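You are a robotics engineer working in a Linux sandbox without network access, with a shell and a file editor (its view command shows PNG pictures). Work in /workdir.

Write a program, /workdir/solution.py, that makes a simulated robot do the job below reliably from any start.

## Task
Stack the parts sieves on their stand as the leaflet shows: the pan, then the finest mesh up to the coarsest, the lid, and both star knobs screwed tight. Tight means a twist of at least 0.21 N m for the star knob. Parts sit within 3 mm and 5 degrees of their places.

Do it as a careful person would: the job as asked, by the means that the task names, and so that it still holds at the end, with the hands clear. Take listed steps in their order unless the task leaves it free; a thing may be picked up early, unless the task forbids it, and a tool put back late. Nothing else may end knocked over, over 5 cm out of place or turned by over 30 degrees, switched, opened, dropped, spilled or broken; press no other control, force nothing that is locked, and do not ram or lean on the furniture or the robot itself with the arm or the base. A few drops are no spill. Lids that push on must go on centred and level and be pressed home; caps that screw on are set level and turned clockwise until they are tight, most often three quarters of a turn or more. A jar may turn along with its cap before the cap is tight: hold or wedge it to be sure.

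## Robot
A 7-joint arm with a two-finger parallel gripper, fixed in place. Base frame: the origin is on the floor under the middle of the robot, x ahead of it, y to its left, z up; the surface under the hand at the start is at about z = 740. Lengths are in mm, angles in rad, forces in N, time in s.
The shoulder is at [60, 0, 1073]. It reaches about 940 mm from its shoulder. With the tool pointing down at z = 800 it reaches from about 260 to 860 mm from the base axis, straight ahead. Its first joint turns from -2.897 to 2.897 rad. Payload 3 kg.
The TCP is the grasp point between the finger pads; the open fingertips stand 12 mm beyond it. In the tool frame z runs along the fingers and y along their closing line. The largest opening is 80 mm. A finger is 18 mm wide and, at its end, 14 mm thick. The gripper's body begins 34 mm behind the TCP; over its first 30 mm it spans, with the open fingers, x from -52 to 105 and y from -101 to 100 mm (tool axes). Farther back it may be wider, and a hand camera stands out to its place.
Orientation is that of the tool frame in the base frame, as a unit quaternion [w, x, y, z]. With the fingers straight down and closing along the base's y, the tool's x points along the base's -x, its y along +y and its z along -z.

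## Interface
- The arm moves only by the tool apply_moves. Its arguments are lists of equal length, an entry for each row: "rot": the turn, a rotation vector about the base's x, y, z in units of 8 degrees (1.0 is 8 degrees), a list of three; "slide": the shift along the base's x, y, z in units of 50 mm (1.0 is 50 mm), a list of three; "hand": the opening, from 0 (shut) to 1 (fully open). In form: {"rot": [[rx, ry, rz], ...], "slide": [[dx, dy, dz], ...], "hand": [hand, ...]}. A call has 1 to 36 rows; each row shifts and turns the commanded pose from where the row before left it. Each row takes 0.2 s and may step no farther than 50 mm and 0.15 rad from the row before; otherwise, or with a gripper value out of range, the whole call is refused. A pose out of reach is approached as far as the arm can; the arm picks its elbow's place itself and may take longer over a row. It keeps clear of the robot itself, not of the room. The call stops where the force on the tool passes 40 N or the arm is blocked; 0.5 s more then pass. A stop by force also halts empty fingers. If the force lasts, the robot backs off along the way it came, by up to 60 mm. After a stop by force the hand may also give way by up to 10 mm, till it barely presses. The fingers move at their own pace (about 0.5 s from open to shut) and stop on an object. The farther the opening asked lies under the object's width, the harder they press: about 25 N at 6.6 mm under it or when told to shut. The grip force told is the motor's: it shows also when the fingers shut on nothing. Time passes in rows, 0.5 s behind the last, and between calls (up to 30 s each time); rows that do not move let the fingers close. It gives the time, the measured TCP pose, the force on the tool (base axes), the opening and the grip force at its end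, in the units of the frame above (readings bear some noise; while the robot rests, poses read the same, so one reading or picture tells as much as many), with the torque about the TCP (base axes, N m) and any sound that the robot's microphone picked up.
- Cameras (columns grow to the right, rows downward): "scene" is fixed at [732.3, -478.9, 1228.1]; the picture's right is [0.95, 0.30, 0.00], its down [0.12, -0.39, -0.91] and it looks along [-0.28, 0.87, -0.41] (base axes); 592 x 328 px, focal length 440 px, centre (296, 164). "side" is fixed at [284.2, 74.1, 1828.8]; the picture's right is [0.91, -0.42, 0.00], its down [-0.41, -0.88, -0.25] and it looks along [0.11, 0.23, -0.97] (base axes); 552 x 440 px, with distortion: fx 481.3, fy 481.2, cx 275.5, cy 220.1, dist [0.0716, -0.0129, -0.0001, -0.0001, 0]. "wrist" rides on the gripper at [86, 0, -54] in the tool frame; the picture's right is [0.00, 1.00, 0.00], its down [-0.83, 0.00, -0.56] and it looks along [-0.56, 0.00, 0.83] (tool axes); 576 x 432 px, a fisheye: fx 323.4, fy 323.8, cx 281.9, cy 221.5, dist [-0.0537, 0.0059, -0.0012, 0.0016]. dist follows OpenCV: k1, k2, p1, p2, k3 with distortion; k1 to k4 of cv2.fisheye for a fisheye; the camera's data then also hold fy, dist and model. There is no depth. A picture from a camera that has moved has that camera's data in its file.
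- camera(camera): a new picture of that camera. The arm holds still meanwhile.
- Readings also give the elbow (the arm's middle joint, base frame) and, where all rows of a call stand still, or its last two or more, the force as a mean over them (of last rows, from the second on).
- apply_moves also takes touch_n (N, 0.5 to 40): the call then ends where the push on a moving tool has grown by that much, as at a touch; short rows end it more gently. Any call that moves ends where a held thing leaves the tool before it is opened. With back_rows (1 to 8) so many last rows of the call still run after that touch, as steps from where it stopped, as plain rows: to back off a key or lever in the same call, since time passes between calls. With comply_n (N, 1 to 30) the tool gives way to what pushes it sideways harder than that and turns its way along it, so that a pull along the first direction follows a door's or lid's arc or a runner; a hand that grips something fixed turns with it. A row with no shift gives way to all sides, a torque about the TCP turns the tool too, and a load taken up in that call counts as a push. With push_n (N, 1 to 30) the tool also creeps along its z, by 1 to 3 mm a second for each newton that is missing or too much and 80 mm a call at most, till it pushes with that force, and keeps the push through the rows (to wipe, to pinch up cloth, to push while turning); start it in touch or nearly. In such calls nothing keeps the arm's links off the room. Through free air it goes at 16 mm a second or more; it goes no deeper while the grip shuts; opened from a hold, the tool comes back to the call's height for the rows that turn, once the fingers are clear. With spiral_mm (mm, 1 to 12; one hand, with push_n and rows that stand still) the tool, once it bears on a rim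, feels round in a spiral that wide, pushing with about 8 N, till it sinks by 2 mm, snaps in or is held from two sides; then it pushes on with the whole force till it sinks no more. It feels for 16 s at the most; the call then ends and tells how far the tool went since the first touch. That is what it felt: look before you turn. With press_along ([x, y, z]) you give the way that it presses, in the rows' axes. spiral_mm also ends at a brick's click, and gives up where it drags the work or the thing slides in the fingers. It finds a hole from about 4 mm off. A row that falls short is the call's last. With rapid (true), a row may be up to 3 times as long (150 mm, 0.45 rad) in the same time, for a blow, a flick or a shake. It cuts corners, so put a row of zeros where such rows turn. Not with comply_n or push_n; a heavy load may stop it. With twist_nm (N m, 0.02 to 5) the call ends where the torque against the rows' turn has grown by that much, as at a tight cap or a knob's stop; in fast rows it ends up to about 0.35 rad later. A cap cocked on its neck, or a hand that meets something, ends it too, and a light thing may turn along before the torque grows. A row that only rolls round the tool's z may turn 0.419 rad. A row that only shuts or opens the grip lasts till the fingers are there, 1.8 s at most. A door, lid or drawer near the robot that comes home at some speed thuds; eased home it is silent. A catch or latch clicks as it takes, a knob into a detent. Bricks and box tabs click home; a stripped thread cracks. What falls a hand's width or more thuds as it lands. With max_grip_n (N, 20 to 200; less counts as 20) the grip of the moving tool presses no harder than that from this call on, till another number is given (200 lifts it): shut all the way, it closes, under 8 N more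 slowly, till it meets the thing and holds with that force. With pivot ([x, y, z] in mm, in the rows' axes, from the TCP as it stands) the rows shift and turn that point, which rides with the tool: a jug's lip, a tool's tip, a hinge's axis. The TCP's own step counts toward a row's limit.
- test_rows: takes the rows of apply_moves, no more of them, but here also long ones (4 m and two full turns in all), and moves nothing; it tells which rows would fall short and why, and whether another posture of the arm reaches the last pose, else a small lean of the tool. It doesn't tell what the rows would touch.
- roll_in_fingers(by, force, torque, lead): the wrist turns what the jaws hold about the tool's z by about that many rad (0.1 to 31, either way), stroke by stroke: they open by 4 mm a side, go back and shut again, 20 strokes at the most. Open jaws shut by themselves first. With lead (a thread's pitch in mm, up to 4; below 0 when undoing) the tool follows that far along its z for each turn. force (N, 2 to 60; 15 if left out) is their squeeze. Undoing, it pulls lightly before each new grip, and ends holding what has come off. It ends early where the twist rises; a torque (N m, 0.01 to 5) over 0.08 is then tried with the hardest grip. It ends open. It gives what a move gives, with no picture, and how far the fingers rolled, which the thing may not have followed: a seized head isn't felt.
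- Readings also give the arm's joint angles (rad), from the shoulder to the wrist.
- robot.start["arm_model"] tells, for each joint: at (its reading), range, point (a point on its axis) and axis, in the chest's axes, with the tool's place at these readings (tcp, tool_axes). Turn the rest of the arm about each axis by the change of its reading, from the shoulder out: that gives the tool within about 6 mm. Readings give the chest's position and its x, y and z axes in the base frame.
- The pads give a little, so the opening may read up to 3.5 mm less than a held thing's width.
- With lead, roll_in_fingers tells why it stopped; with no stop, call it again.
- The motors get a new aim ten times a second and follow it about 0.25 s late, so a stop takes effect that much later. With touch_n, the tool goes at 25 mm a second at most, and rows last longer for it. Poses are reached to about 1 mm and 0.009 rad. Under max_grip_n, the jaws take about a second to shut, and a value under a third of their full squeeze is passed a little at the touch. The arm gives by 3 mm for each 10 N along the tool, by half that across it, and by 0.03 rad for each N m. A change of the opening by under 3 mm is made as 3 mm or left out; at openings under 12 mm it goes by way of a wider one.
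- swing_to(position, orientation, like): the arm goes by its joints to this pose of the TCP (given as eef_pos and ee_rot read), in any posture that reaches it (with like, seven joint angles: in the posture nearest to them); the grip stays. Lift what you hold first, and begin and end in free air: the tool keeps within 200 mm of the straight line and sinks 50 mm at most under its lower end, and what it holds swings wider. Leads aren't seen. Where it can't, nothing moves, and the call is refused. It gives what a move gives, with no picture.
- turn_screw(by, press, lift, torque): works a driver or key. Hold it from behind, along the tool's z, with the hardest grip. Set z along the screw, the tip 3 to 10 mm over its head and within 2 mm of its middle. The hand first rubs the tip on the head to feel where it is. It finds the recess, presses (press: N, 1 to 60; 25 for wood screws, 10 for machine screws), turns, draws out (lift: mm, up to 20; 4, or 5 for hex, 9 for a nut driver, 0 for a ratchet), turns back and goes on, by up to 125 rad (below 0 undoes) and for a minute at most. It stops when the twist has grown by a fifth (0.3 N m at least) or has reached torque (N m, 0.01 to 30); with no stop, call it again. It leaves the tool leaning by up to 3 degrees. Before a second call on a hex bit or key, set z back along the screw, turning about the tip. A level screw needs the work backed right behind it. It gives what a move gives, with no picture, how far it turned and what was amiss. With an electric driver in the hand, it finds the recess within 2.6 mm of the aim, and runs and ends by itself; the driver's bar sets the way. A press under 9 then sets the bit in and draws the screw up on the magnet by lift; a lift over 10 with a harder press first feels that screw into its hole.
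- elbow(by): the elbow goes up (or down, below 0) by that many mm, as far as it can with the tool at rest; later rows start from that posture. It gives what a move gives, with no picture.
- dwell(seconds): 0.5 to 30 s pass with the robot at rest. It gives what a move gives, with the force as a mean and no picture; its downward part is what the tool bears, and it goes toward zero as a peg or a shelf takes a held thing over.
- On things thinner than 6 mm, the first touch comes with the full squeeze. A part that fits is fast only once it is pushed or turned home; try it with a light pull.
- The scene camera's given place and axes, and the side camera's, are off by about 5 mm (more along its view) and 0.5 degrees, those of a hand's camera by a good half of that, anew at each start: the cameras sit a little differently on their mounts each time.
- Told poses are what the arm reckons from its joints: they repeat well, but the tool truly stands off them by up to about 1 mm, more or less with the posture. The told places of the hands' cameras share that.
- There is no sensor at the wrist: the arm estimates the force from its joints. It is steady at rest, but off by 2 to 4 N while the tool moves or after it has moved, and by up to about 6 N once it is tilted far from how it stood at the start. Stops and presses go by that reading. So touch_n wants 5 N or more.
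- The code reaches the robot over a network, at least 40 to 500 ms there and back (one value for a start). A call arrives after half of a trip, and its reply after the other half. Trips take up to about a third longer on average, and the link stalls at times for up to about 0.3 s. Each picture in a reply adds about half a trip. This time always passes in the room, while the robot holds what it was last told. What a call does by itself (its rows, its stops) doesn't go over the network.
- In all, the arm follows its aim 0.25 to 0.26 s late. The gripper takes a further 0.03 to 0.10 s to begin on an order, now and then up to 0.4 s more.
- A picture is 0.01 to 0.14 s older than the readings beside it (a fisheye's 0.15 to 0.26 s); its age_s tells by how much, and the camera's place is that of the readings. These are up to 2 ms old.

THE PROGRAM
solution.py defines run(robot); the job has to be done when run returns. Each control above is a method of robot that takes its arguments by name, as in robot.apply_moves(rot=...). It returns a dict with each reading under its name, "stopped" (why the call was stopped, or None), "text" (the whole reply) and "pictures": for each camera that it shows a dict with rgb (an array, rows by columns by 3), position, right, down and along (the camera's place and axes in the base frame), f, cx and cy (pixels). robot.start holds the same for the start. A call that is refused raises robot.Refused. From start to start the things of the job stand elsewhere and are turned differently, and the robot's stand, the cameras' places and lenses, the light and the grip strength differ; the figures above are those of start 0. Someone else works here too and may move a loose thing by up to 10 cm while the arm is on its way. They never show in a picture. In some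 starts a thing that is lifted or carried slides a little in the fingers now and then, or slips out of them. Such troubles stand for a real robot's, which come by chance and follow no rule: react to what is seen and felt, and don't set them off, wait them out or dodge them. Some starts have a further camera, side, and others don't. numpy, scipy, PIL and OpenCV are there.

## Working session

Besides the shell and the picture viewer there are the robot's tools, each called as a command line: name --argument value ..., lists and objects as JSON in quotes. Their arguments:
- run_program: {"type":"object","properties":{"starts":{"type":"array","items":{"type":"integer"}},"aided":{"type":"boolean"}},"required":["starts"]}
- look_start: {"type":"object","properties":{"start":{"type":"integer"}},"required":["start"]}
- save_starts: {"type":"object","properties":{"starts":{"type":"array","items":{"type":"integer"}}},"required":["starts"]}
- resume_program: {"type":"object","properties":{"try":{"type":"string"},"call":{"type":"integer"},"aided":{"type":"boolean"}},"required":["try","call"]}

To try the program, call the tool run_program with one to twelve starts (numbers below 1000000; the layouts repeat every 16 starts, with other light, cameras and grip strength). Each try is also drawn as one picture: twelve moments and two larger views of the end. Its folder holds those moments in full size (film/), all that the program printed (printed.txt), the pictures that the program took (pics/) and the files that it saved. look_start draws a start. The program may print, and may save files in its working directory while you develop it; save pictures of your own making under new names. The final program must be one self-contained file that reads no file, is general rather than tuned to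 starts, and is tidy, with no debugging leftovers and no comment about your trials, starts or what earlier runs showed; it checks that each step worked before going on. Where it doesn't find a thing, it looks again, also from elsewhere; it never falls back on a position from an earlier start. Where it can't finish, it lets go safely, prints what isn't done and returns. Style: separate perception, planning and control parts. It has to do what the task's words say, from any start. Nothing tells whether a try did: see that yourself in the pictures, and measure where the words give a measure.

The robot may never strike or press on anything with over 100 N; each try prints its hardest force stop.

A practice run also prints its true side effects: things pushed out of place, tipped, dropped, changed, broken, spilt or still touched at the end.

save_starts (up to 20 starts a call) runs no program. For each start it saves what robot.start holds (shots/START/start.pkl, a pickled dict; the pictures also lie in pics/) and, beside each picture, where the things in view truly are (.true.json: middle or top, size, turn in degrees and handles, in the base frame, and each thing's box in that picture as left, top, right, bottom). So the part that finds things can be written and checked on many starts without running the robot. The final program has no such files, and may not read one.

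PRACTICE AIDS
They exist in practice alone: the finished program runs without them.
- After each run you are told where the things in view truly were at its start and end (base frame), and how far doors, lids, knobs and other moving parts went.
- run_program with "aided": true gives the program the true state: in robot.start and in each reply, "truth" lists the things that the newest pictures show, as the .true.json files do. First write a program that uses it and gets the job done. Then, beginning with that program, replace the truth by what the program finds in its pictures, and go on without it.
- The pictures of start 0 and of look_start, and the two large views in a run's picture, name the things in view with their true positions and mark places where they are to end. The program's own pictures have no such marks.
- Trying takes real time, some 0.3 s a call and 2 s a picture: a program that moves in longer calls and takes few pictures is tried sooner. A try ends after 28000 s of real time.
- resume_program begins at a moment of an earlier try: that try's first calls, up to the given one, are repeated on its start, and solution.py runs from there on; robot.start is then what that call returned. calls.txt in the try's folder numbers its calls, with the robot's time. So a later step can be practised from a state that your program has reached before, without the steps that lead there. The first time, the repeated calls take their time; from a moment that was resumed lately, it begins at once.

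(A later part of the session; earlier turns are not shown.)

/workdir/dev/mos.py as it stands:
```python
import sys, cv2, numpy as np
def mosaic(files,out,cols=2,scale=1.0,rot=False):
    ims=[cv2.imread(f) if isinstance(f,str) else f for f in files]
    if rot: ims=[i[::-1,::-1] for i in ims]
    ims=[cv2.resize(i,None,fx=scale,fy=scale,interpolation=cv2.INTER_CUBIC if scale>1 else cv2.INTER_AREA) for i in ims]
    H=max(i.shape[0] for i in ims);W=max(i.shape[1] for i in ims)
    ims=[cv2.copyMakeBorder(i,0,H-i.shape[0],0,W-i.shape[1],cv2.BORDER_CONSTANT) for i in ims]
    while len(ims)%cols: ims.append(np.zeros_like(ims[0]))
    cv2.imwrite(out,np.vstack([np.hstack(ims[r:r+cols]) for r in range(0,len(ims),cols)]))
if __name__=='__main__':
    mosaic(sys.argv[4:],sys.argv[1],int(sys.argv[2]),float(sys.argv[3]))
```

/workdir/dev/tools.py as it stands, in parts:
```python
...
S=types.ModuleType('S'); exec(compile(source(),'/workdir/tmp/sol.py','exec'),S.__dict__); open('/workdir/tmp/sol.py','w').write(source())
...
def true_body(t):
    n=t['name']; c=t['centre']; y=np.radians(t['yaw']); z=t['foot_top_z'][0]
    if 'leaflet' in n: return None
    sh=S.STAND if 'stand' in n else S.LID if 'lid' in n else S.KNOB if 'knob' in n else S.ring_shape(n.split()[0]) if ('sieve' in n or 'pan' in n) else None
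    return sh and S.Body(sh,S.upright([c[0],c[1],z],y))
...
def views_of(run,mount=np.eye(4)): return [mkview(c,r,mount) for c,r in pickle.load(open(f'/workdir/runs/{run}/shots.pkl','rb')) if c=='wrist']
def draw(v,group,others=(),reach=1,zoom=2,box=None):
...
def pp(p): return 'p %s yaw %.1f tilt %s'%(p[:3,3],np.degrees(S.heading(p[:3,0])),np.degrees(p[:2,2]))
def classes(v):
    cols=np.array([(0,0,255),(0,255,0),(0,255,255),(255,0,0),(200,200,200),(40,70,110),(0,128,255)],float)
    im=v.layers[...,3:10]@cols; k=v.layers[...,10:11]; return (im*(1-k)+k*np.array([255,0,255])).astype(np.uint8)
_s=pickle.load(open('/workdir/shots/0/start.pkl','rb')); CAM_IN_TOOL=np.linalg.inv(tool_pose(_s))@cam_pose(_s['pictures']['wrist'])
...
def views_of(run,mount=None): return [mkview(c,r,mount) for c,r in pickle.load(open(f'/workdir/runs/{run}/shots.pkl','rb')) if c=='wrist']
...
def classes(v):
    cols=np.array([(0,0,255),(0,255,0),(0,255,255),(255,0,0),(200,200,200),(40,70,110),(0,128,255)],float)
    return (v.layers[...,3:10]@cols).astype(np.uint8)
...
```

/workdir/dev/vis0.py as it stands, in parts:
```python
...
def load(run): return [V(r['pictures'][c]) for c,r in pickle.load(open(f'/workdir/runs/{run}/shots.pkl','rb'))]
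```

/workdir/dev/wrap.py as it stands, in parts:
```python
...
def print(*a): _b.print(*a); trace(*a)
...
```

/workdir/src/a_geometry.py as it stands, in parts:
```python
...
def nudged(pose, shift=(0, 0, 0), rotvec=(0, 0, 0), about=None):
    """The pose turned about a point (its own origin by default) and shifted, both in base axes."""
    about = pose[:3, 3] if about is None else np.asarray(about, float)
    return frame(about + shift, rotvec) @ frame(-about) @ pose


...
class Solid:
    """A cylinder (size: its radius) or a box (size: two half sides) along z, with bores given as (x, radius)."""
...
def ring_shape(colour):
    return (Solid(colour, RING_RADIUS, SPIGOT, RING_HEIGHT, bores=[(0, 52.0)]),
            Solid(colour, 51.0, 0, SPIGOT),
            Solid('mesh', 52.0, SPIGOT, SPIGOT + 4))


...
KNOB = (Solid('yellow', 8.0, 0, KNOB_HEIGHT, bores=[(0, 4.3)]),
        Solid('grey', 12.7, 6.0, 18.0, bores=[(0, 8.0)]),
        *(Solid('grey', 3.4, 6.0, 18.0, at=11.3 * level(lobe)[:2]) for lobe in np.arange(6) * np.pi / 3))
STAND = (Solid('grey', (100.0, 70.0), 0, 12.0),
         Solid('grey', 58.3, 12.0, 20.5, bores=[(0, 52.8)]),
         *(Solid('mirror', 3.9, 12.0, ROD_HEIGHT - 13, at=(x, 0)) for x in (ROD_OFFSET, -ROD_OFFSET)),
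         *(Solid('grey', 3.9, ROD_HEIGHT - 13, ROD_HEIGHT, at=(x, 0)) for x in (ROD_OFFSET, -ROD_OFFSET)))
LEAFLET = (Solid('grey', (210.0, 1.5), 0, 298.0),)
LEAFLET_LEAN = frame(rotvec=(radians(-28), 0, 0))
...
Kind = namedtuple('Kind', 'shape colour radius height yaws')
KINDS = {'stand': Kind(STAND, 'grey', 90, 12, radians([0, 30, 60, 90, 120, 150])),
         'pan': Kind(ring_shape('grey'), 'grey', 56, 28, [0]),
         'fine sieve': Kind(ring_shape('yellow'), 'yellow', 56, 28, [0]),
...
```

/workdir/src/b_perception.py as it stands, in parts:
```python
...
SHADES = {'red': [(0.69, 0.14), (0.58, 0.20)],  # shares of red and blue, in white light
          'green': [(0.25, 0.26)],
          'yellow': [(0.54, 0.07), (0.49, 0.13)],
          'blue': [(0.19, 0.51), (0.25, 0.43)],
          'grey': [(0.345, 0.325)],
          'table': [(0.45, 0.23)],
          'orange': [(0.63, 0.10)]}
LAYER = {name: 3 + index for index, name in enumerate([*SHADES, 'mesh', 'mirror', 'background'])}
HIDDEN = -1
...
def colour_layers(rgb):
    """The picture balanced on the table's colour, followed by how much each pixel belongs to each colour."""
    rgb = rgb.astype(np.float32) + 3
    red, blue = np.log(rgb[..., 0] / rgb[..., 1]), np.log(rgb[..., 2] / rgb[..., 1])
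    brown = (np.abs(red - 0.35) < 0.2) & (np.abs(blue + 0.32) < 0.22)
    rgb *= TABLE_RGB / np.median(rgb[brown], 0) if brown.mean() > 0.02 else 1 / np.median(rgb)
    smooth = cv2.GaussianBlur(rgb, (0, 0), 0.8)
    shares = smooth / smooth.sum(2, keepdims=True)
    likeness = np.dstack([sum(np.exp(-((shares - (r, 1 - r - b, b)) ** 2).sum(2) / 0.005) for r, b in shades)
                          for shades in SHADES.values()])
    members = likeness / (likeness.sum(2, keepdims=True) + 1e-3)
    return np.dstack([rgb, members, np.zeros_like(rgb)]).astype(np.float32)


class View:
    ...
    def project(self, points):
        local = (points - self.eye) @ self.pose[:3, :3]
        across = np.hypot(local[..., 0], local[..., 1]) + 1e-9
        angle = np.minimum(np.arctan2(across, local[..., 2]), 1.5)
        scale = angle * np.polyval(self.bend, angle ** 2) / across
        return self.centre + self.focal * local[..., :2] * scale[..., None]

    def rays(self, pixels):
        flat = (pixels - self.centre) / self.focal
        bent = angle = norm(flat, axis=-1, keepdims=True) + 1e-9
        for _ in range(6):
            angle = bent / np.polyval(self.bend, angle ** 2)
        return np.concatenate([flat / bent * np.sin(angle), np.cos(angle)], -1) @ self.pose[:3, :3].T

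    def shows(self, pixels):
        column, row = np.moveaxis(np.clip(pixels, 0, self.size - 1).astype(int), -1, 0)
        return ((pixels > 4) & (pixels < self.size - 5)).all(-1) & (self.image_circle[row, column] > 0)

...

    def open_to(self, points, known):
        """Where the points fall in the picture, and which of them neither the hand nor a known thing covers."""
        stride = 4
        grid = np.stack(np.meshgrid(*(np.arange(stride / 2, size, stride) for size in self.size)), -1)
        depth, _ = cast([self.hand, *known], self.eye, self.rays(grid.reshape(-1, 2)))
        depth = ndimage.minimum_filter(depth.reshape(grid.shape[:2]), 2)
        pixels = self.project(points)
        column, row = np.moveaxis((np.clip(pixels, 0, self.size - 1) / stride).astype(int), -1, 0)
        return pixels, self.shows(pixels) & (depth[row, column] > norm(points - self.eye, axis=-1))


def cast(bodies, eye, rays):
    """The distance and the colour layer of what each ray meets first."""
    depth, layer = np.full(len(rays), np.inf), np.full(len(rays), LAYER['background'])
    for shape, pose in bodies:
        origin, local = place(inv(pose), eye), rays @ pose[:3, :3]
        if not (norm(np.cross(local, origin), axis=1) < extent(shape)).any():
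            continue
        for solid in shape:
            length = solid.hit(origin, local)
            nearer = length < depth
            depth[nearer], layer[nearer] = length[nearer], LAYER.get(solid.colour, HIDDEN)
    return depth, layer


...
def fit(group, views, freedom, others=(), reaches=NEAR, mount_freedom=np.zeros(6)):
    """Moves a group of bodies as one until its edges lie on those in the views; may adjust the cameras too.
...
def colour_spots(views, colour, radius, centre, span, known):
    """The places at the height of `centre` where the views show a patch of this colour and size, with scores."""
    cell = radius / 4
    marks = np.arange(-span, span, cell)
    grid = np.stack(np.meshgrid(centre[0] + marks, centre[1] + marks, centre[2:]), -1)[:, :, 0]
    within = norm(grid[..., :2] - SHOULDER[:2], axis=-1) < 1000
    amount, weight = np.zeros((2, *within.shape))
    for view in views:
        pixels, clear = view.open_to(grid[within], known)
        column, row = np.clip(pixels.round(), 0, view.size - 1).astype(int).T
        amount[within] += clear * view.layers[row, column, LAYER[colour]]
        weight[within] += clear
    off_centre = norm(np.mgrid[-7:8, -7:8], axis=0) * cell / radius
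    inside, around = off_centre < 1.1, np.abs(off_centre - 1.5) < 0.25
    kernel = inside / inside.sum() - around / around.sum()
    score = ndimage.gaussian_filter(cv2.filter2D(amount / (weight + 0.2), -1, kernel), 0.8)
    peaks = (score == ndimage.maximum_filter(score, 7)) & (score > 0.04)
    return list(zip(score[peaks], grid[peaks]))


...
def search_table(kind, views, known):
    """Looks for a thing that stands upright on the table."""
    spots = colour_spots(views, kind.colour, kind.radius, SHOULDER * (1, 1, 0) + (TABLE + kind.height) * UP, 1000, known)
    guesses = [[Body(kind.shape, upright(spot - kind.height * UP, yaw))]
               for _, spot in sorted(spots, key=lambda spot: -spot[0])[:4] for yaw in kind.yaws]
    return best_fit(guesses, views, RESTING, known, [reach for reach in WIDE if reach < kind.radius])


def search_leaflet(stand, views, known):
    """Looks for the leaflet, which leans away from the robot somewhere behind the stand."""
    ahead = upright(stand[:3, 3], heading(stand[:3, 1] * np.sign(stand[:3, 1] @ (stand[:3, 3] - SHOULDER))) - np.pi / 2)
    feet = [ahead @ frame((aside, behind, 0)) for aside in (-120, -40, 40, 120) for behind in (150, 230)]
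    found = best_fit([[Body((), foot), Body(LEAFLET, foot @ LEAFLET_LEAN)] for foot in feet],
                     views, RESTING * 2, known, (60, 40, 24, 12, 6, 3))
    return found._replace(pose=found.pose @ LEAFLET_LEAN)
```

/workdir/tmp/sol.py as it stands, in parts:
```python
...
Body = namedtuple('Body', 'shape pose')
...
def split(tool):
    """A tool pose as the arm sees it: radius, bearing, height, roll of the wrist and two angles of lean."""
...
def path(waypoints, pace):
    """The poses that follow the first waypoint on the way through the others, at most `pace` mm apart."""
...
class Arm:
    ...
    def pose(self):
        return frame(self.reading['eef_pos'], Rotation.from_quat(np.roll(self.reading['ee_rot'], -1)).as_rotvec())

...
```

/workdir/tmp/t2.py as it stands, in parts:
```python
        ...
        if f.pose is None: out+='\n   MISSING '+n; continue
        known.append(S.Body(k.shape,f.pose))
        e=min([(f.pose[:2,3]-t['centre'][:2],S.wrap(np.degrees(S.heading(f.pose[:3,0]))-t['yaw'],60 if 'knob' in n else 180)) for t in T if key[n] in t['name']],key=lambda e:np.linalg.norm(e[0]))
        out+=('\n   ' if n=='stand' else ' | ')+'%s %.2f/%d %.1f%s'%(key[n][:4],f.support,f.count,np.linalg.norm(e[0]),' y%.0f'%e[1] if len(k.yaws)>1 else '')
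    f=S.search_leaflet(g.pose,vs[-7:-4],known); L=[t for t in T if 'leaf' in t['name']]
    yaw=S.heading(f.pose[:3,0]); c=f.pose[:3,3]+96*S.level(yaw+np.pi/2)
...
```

View /workdir/tmp/a.png

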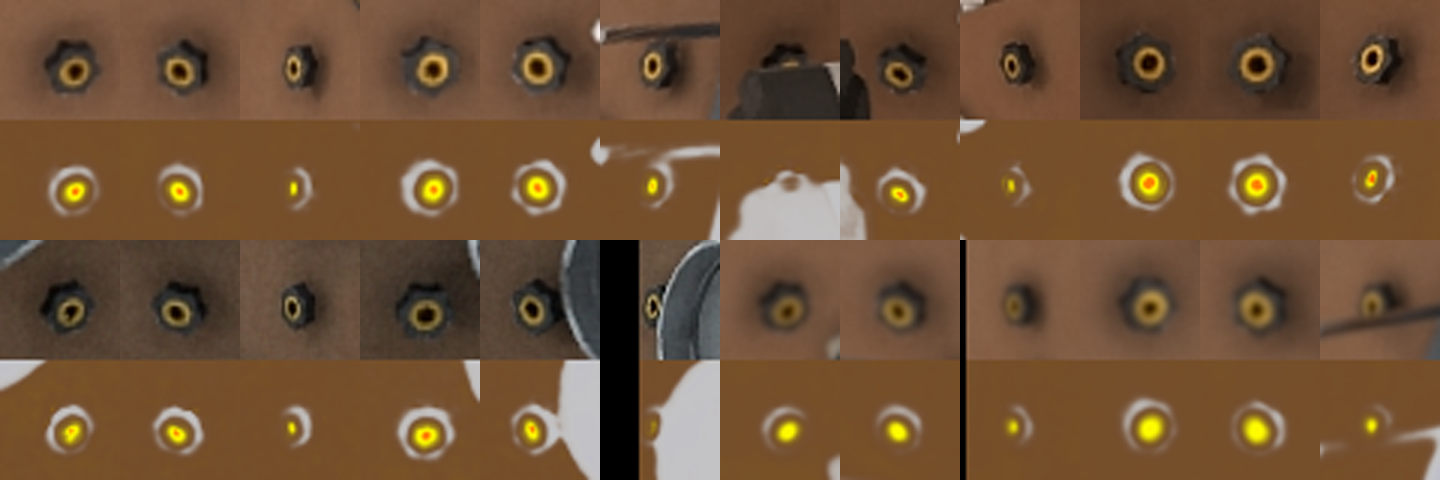

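```bash
cd /workdir; python3 - <<'E'
p='src/b_perception.py'; s=open(p).read()
a=s.index("    def open_to"); b=s.index("def cast")
s=s[:a]+'''    def colour_at(self, points, colour, known):
        """How much of a colour shows at each point, and whether neither the hand nor a known thing accounts for it."""
        stride = 4
        grid = np.stack(np.meshgrid(*(np.arange(stride / 2, size, stride) for size in self.size)), -1)
        depth, layer = cast([self.hand, *known], self.eye, self.rays(grid.reshape(-1, 2)))
        depth = ndimage.minimum_filter(np.where(layer == LAYER[colour], 0, depth).reshape(grid.shape[:2]), 3)
        pixels = self.project(points)
        column, row = np.clip(pixels.round(), 0, self.size - 1).astype(int).T
        clear = self.shows(pixels) & (depth[row // stride, column // stride] > norm(points - self.eye, axis=1))
        return self.layers[row, column, LAYER[colour]], clear


'''+s[b:]
s=s.replace('''        pixels, clear = view.open_to(grid[within], known)
        column, row = np.clip(pixels.round(), 0, view.size - 1).astype(int).T
        amount[within] += clear * view.layers[row, column, LAYER[colour]]
''','''        share, clear = view.colour_at(grid[within], colour, known)
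        amount[within] += clear * share
''')
open(p,'w').write(s)
p='tmp/t2.py'; s=open(p).read()
s=s.replace("        known.append(S.Body(k.shape,f.pose))\n","        known.append(S.Body(k.shape,f.pose))\n        if n=='stand': known.append(S.Body(S.LEAFLET,S.search_leaflet(g.pose,vs[-7:-4],known).pose))\n")
s=s.replace("f=S.search_leaflet(g.pose,vs[-7:-4],known); L","f3=S.search_table(k,vs[-7:-4],known); out+=' | none %.2f/%d'%f3[1:]; f=S.search_leaflet(g.pose,vs[-7:-4],known[:1]); L")
open(p,'w').write(s)
E
export OMP_NUM_THREADS=1; python3 tmp/t2.py 0 > tmp/o0 2>&1 & python3 tmp/t2.py 1 > tmp/o1 2>&1; wait; cat tmp/o0 tmp/o1 | grep -v first | sed 's/.*| lid/lid/'
```

```text
lid 0.82/191 0.8 y-1 | knob 0.80/188 1.0 y-1 | knob 0.69/167 1.0 y1 | none 0.32/147 | leaf 0.87/157 [2. 3.] -1 8s
lid 0.78/156 3.1 y0 | knob 0.77/187 1.8 y1 | knob 0.77/191 2.8 y-3 | none 0.23/98 | leaf 0.88/174 [1. 5.] 1 8s
lid 0.78/193 0.0 y0 | knob 0.74/206 1.3 y5 | knob 0.64/186 1.1 y2 | none 0.00/0 | leaf 0.87/160 [3. 3.] 0 7s
lid 0.78/189 1.0 y-0 | knob 0.78/190 0.8 y3 | knob 0.70/190 1.4 y4 | none 0.25/106 | leaf 0.82/230 [4. 2.] 0 8s
lid 0.78/90 1.8 y0 | knob 0.84/195 0.8 y3 | knob 0.63/136 2.2 y-24 | none 0.27/124 | leaf 0.95/115 [4. 4.] 0 8s
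lid 0.83/203 1.6 y-0 | knob 0.71/190 1.9 y2 | knob 0.68/159 1.4 y5 | none 0.20/107 | leaf 0.74/213 [4. 1.] 0 7s
lid 0.75/160 1.1 y-1 | knob 0.73/188 0.7 y5 | knob 0.56/194 1.1 y-15 | none 0.00/124 | leaf 0.80/198 [2. 2.] 0 8s
lid 0.75/195 1.0 y-0 | knob 0.71/133 1.9 y2 | knob 0.67/133 1.1 y-0 | none 0.23/106 | leaf 0.89/115 [3. 5.] 0 7s
lid 0.75/178 1.0 y-0 | knob 0.76/192 0.9 y-4 | knob 0.75/199 0.5 y-2 | none 0.18/110 | leaf 0.82/192 [5. 2.] 0 7s
lid 0.75/200 1.3 y-1 | knob 0.76/193 1.2 y1 | knob 0.74/198 1.3 y-3 | none 0.35/127 | leaf 0.81/230 [1. 3.] 0 8s
lid 0.80/173 0.9 y-1 | knob 0.75/194 1.6 y-7 | knob 0.72/139 2.7 y-1 | none 0.29/119 | leaf 0.89/129 [5. 1.] 0 8s
lid 0.76/139 2.0 y0 | knob 0.83/193 0.6 y-2 | knob 0.69/196 0.8 y-4 | none 0.25/99 | leaf 0.85/351 [2. 2.] 0 8s
lid 0.80/168 1.6 y0 | knob 0.81/197 1.4 y-1 | knob 0.69/197 0.9 y-5 | none 0.22/110 | leaf 0.80/217 [2. 4.] 0 8s
lid 0.77/181 0.9 y0 | knob 0.86/141 2.8 y-1 | knob 0.76/197 2.4 y2 | none 0.25/107 | leaf 0.92/136 [6. 2.] 0 8s
lid 0.80/153 1.8 y0 | knob 0.63/162 1.3 y4 | knob 0.63/191 1.3 y2 | none 0.19/109 | leaf 0.94/123 [4. 3.] 0 8s
```

```bash
cd /workdir; python3 - <<'E'
p='src/b_perception.py'; s=open(p).read()
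s=s.replace("""          'grey': [(0.345, 0.325)],
          'table': [(0.45, 0.23)],
          'orange': [(0.63, 0.10)]}
LAYER = {name: 3 + index for index, name in enumerate([*SHADES, 'mesh', 'mirror', 'background'])}""","""          'orange': [(0.63, 0.10)],
          'table': [(0.45, 0.23)],
          'pale': [(0.345, 0.325)]}
LAYER = {name: 3 + index for index, name in enumerate([*SHADES, 'dark', 'mesh', 'mirror', 'background'])}""")
s=s.replace("""    return np.dstack([rgb, members, np.zeros_like(rgb)]).astype(np.float32)""","""    grey, paleness = members[..., -1], np.clip(0.4 + np.log(smooth[..., 1]), 0, 1)
    greys = grey * paleness, grey * (1 - paleness)
    return np.dstack([rgb, members[..., :-1], *greys, np.zeros_like(rgb)]).astype(np.float32)""")
open(p,'w').write(s)
p='src/a_geometry.py'; s=open(p).read()
s=s.replace("Solid('grey', 12.7","Solid('dark', 12.7").replace("Solid('grey', 3.4","Solid('dark', 3.4").replace("Solid('grey', (100.0","Solid('dark', (100.0").replace("Solid('grey', 58.3","Solid('dark', 58.3").replace("Solid('grey', 3.9","Solid('pale', 3.9").replace("Solid('grey', (210","Solid('pale', (210")
s=s.replace("Kind(STAND, 'grey'","Kind(STAND, 'dark'").replace("Kind(ring_shape('grey'), 'grey'","Kind(ring_shape('pale'), 'pale'")
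open(p,'w').write(s)
p='dev/tools.py'; s=open(p).read()
s=s.replace("S.ring_shape(n.split()[0])","S.ring_shape(n.split()[0].replace('grey','pale'))")
s=s.replace("(255,0,0),(200,200,200),(40,70,110),(0,128,255)],float)\n    return (v.layers[...,3:10]@cols)","(255,0,0),(0,128,255),(40,70,110),(255,255,255),(90,0,90)],float)\n    return (v.layers[...,3:11]@cols)")
open(p,'w').write(s)
E
export OMP_NUM_THREADS=1; python3 tmp/t2.py 0 > tmp/o0 2>&1 & python3 tmp/t2.py 1 > tmp/o1 2>&1; wait; cat tmp/o0 tmp/o1 | sed 's/| fine.*| lid[^|]*//; s/| leaf \(....\).*/leaf \1/' | paste - - 
cat > tmp/t4.py <<'E'
import sys,time; sys.path.insert(0,'/workdir/dev')
from tools import *
m=np.load('tmp/mount0.npy'); ims=[]
vs=views_of('004_start0',m)+views_of('005_start0',m)
for i,v in enumerate(vs[:9]):
    B=[(t,true_body(t)) for t in v.truth]; B=[(t,b) for t,b in B if b]
    t,b=min([x for x in B if 'stand' not in x[0]['name']],key=lambda x:np.linalg.norm(x[1].pose[:3,3]+[0,0,30]-v.hand.pose[:3,3]))
    if 'pan' not in t['name']: continue
    oth=[x for _,x in B if x is not b]
    g=S.fit([S.Body(b.shape,S.nudged(b.pose,[8,-9,4],[.1,0,0]))],[v],S.FREE,oth,S.WIDE)
    print(i,t['name'][:10],t['centre'],t['foot_top_z'],t['yaw'],t['tilt'],pp(g.pose),'%.2f %d'%g[1:])
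    ims+=[draw(v,[S.Body(b.shape,g.pose)],oth),cv2.resize(classes(v),None,fx=2,fy=2)]
mosaic(ims[-8:],'/workdir/tmp/a.png',4,0.4)
E
python3 tmp/t4.py
```

```text
017_start0 first 0.88/98 d6 | 0.80 | [ 4.    0.46 -4.35] [-0.45  0.17 -0.22]	   stan 0.92/893 0.6 y-0 | pan 0.83/157 1.3 | knob 0.79/188 1.0 y-1 | knob 0.69/166 1.0 y0 | none 0.33/147 leaf 0.90
017_start4 first 0.92/100 d1 | 0.86 | [ 2.52 -0.95 -3.6 ] [-0.23 -0.35  0.25]	   stan 0.88/899 1.4 y0 | pan 0.79/177 1.5 | knob 0.78/186 1.8 y1 | knob 0.73/191 2.8 y-3 | none 0.21/100 leaf 0.90
017_start6 first 0.86/101 d5 | 0.90 | [-2.52  4.74 -2.3 ] [-0.27 -0.14  0.41]	   stan 0.90/866 0.6 y0 | pan 0.76/182 0.8 | knob 0.71/208 1.2 y5 | knob 0.64/186 1.0 y2 | none 0.00/0 leaf 0.87
018_start1 first 0.92/101 d5 | 0.80 | [ 1.27 -1.1  -1.84] [0.61 0.51 0.15]	   stan 0.91/899 0.8 y-0 | pan 0.81/149 1.5 | knob 0.76/188 0.9 y-1 | knob 0.70/190 1.4 y3 | none 0.23/90 leaf 0.91
018_start9 first 0.60/94 d3 | 0.48 | [ 0.11  1.38 -8.63] [ 0.19  0.46 -0.03]	   stan 0.89/832 0.6 y-0 | pan 0.79/184 0.7 | knob 0.83/193 0.8 y-3 | knob 0.61/138 2.3 y-26 | none 0.23/119 leaf 0.95
018_start11 first 0.58/74 d2 | 0.78 | [ 0.09  0.67 -5.08] [-0.32  0.01  0.12]	   stan 0.92/861 0.3 y-0 | pan 0.84/174 1.3 | knob 0.68/191 1.8 y2 | knob 0.67/159 1.4 y5 | none 0.18/99 leaf 0.73
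018_start13 first 0.74/101 d2 | 0.70 | [-1.19 -0.26 -8.3 ] [-0.22  0.26  0.15]	   stan 0.90/894 0.6 y-0 | pan 0.66/188 1.0 | knob 0.72/188 0.9 y3 | knob 0.54/198 0.6 y7 | none 0.00/124 leaf 0.89
018_start15 first 0.90/46 d7 | 0.74 | [-0.13  2.1  -4.91] [-0.35  0.25  0.14]	   stan 0.90/867 0.8 y0 | pan 0.84/179 0.4 | knob 0.72/133 1.8 y1 | knob 0.67/133 1.1 y-0 | none 0.20/86 leaf 0.89
017_start2 first 0.93/69 d3 | 0.65 | [ 0.9   1.31 -5.08] [ 0.24 -0.19 -0.79]	   stan 0.94/865 0.5 y0 | pan 0.74/176 0.5 | knob 0.76/194 1.0 y2 | knob 0.73/195 0.6 y7 | none 0.18/89 leaf 0.82
017_start5 first 0.78/59 d5 | 0.74 | [ 1.03  2.02 -1.47] [-0.63  0.17 -0.41]	   stan 0.90/862 1.6 y0 | pan 0.81/112 1.4 | knob 0.75/192 1.1 y-1 | knob 0.74/198 1.3 y-3 | none 0.35/127 leaf 0.82
017_start7 first 0.95/139 d5 | 0.82 | [-0.84  2.32 -1.1 ] [-0.48  0.46  0.27]	   stan 0.90/888 1.4 y-0 | pan 0.84/180 1.2 | knob 0.75/193 1.7 y-7 | knob 0.70/139 2.7 y-2 | none 0.21/121 leaf 0.89
018_start8 first 0.74/118 d733 | 0.58 | [-1.8   0.22  0.46] [0.18 0.2  0.26]	   stan 0.41/70 729.0 y68 | pan 0.64/141 5.1 | knob 0.63/196 3.9 y6 | knob 0.54/197 2.5 y-2 | none 0.35/66 leaf 0.39
018_start10 first 0.69/30 d317 | 0.73 | [-4.37  2.77 -6.74] [-0.66  0.69 -0.11]	   stan 0.90/859 0.2 y-0 | pan 0.82/170 0.6 | knob 0.77/198 1.4 y-1 | knob 0.63/197 0.9 y-5 | none 0.19/110 leaf 0.95
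018_start12 first 0.89/118 d3 | 0.80 | [-1.57  2.55 -0.23] [0.36 0.62 0.14]	   stan 0.93/887 1.0 y0 | pan 0.85/180 1.8 | knob 0.88/148 2.8 y-1 | knob 0.75/199 2.3 y-0 | none 0.27/108 leaf 0.91
018_start14 first 0.75/71 d4 | 0.84 | [-1.76  1.13 -0.73] [ 0.12 -0.2   0.72]	   stan 0.90/879 0.7 y-0 | pan 0.86/179 0.4 | knob 0.64/160 1.2 y-3 | knob 0.61/191 1.1 y2 | none 0.21/109 leaf 0.88
0 grey catch [504.0, 171.0, 759.0] [740.0, 779.0] -83.0 0 p [504.19 169.91 741.33] yaw -83.0 tilt [-0.13 -0.46] 0.97 177
1 grey catch [502.0, 171.0, 760.0] [740.0, 779.0] -82.0 0 p [502.05 170.43 741.59] yaw -81.8 tilt [ 0.11 -0.62] 0.96 109
2 grey catch [502.0, 171.0, 819.0] [799.0, 839.0] -82.0 0 p [501.62 170.39 801.09] yaw -81.9 tilt [ 0.62 -0.59] 0.85 107
3 grey catch [433.0, 407.0, 789.0] [769.0, 809.0] -58.0 0 p [433.33 406.72 771.05] yaw -58.1 tilt [ 0.52 -0.12] 0.89 109
4 grey catch [433.0, 406.0, 786.0] [760.0, 812.0] -57.0 6 p [432.1  407.39 767.97] yaw -56.9 tilt [ 4.11 -4.46] 0.88 109
5 grey catch [433.0, 407.0, 778.0] [753.0, 802.0] -57.0 4 p [432.75 407.93 760.2 ] yaw -57.2 tilt [ 3.11 -4.09] 0.77 106
6 grey catch [433.0, 408.0, 777.0] [753.0, 802.0] -57.0 4 p [432.35 407.9  758.82] yaw -56.8 tilt [ 3.29 -2.97] 0.93 183
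```

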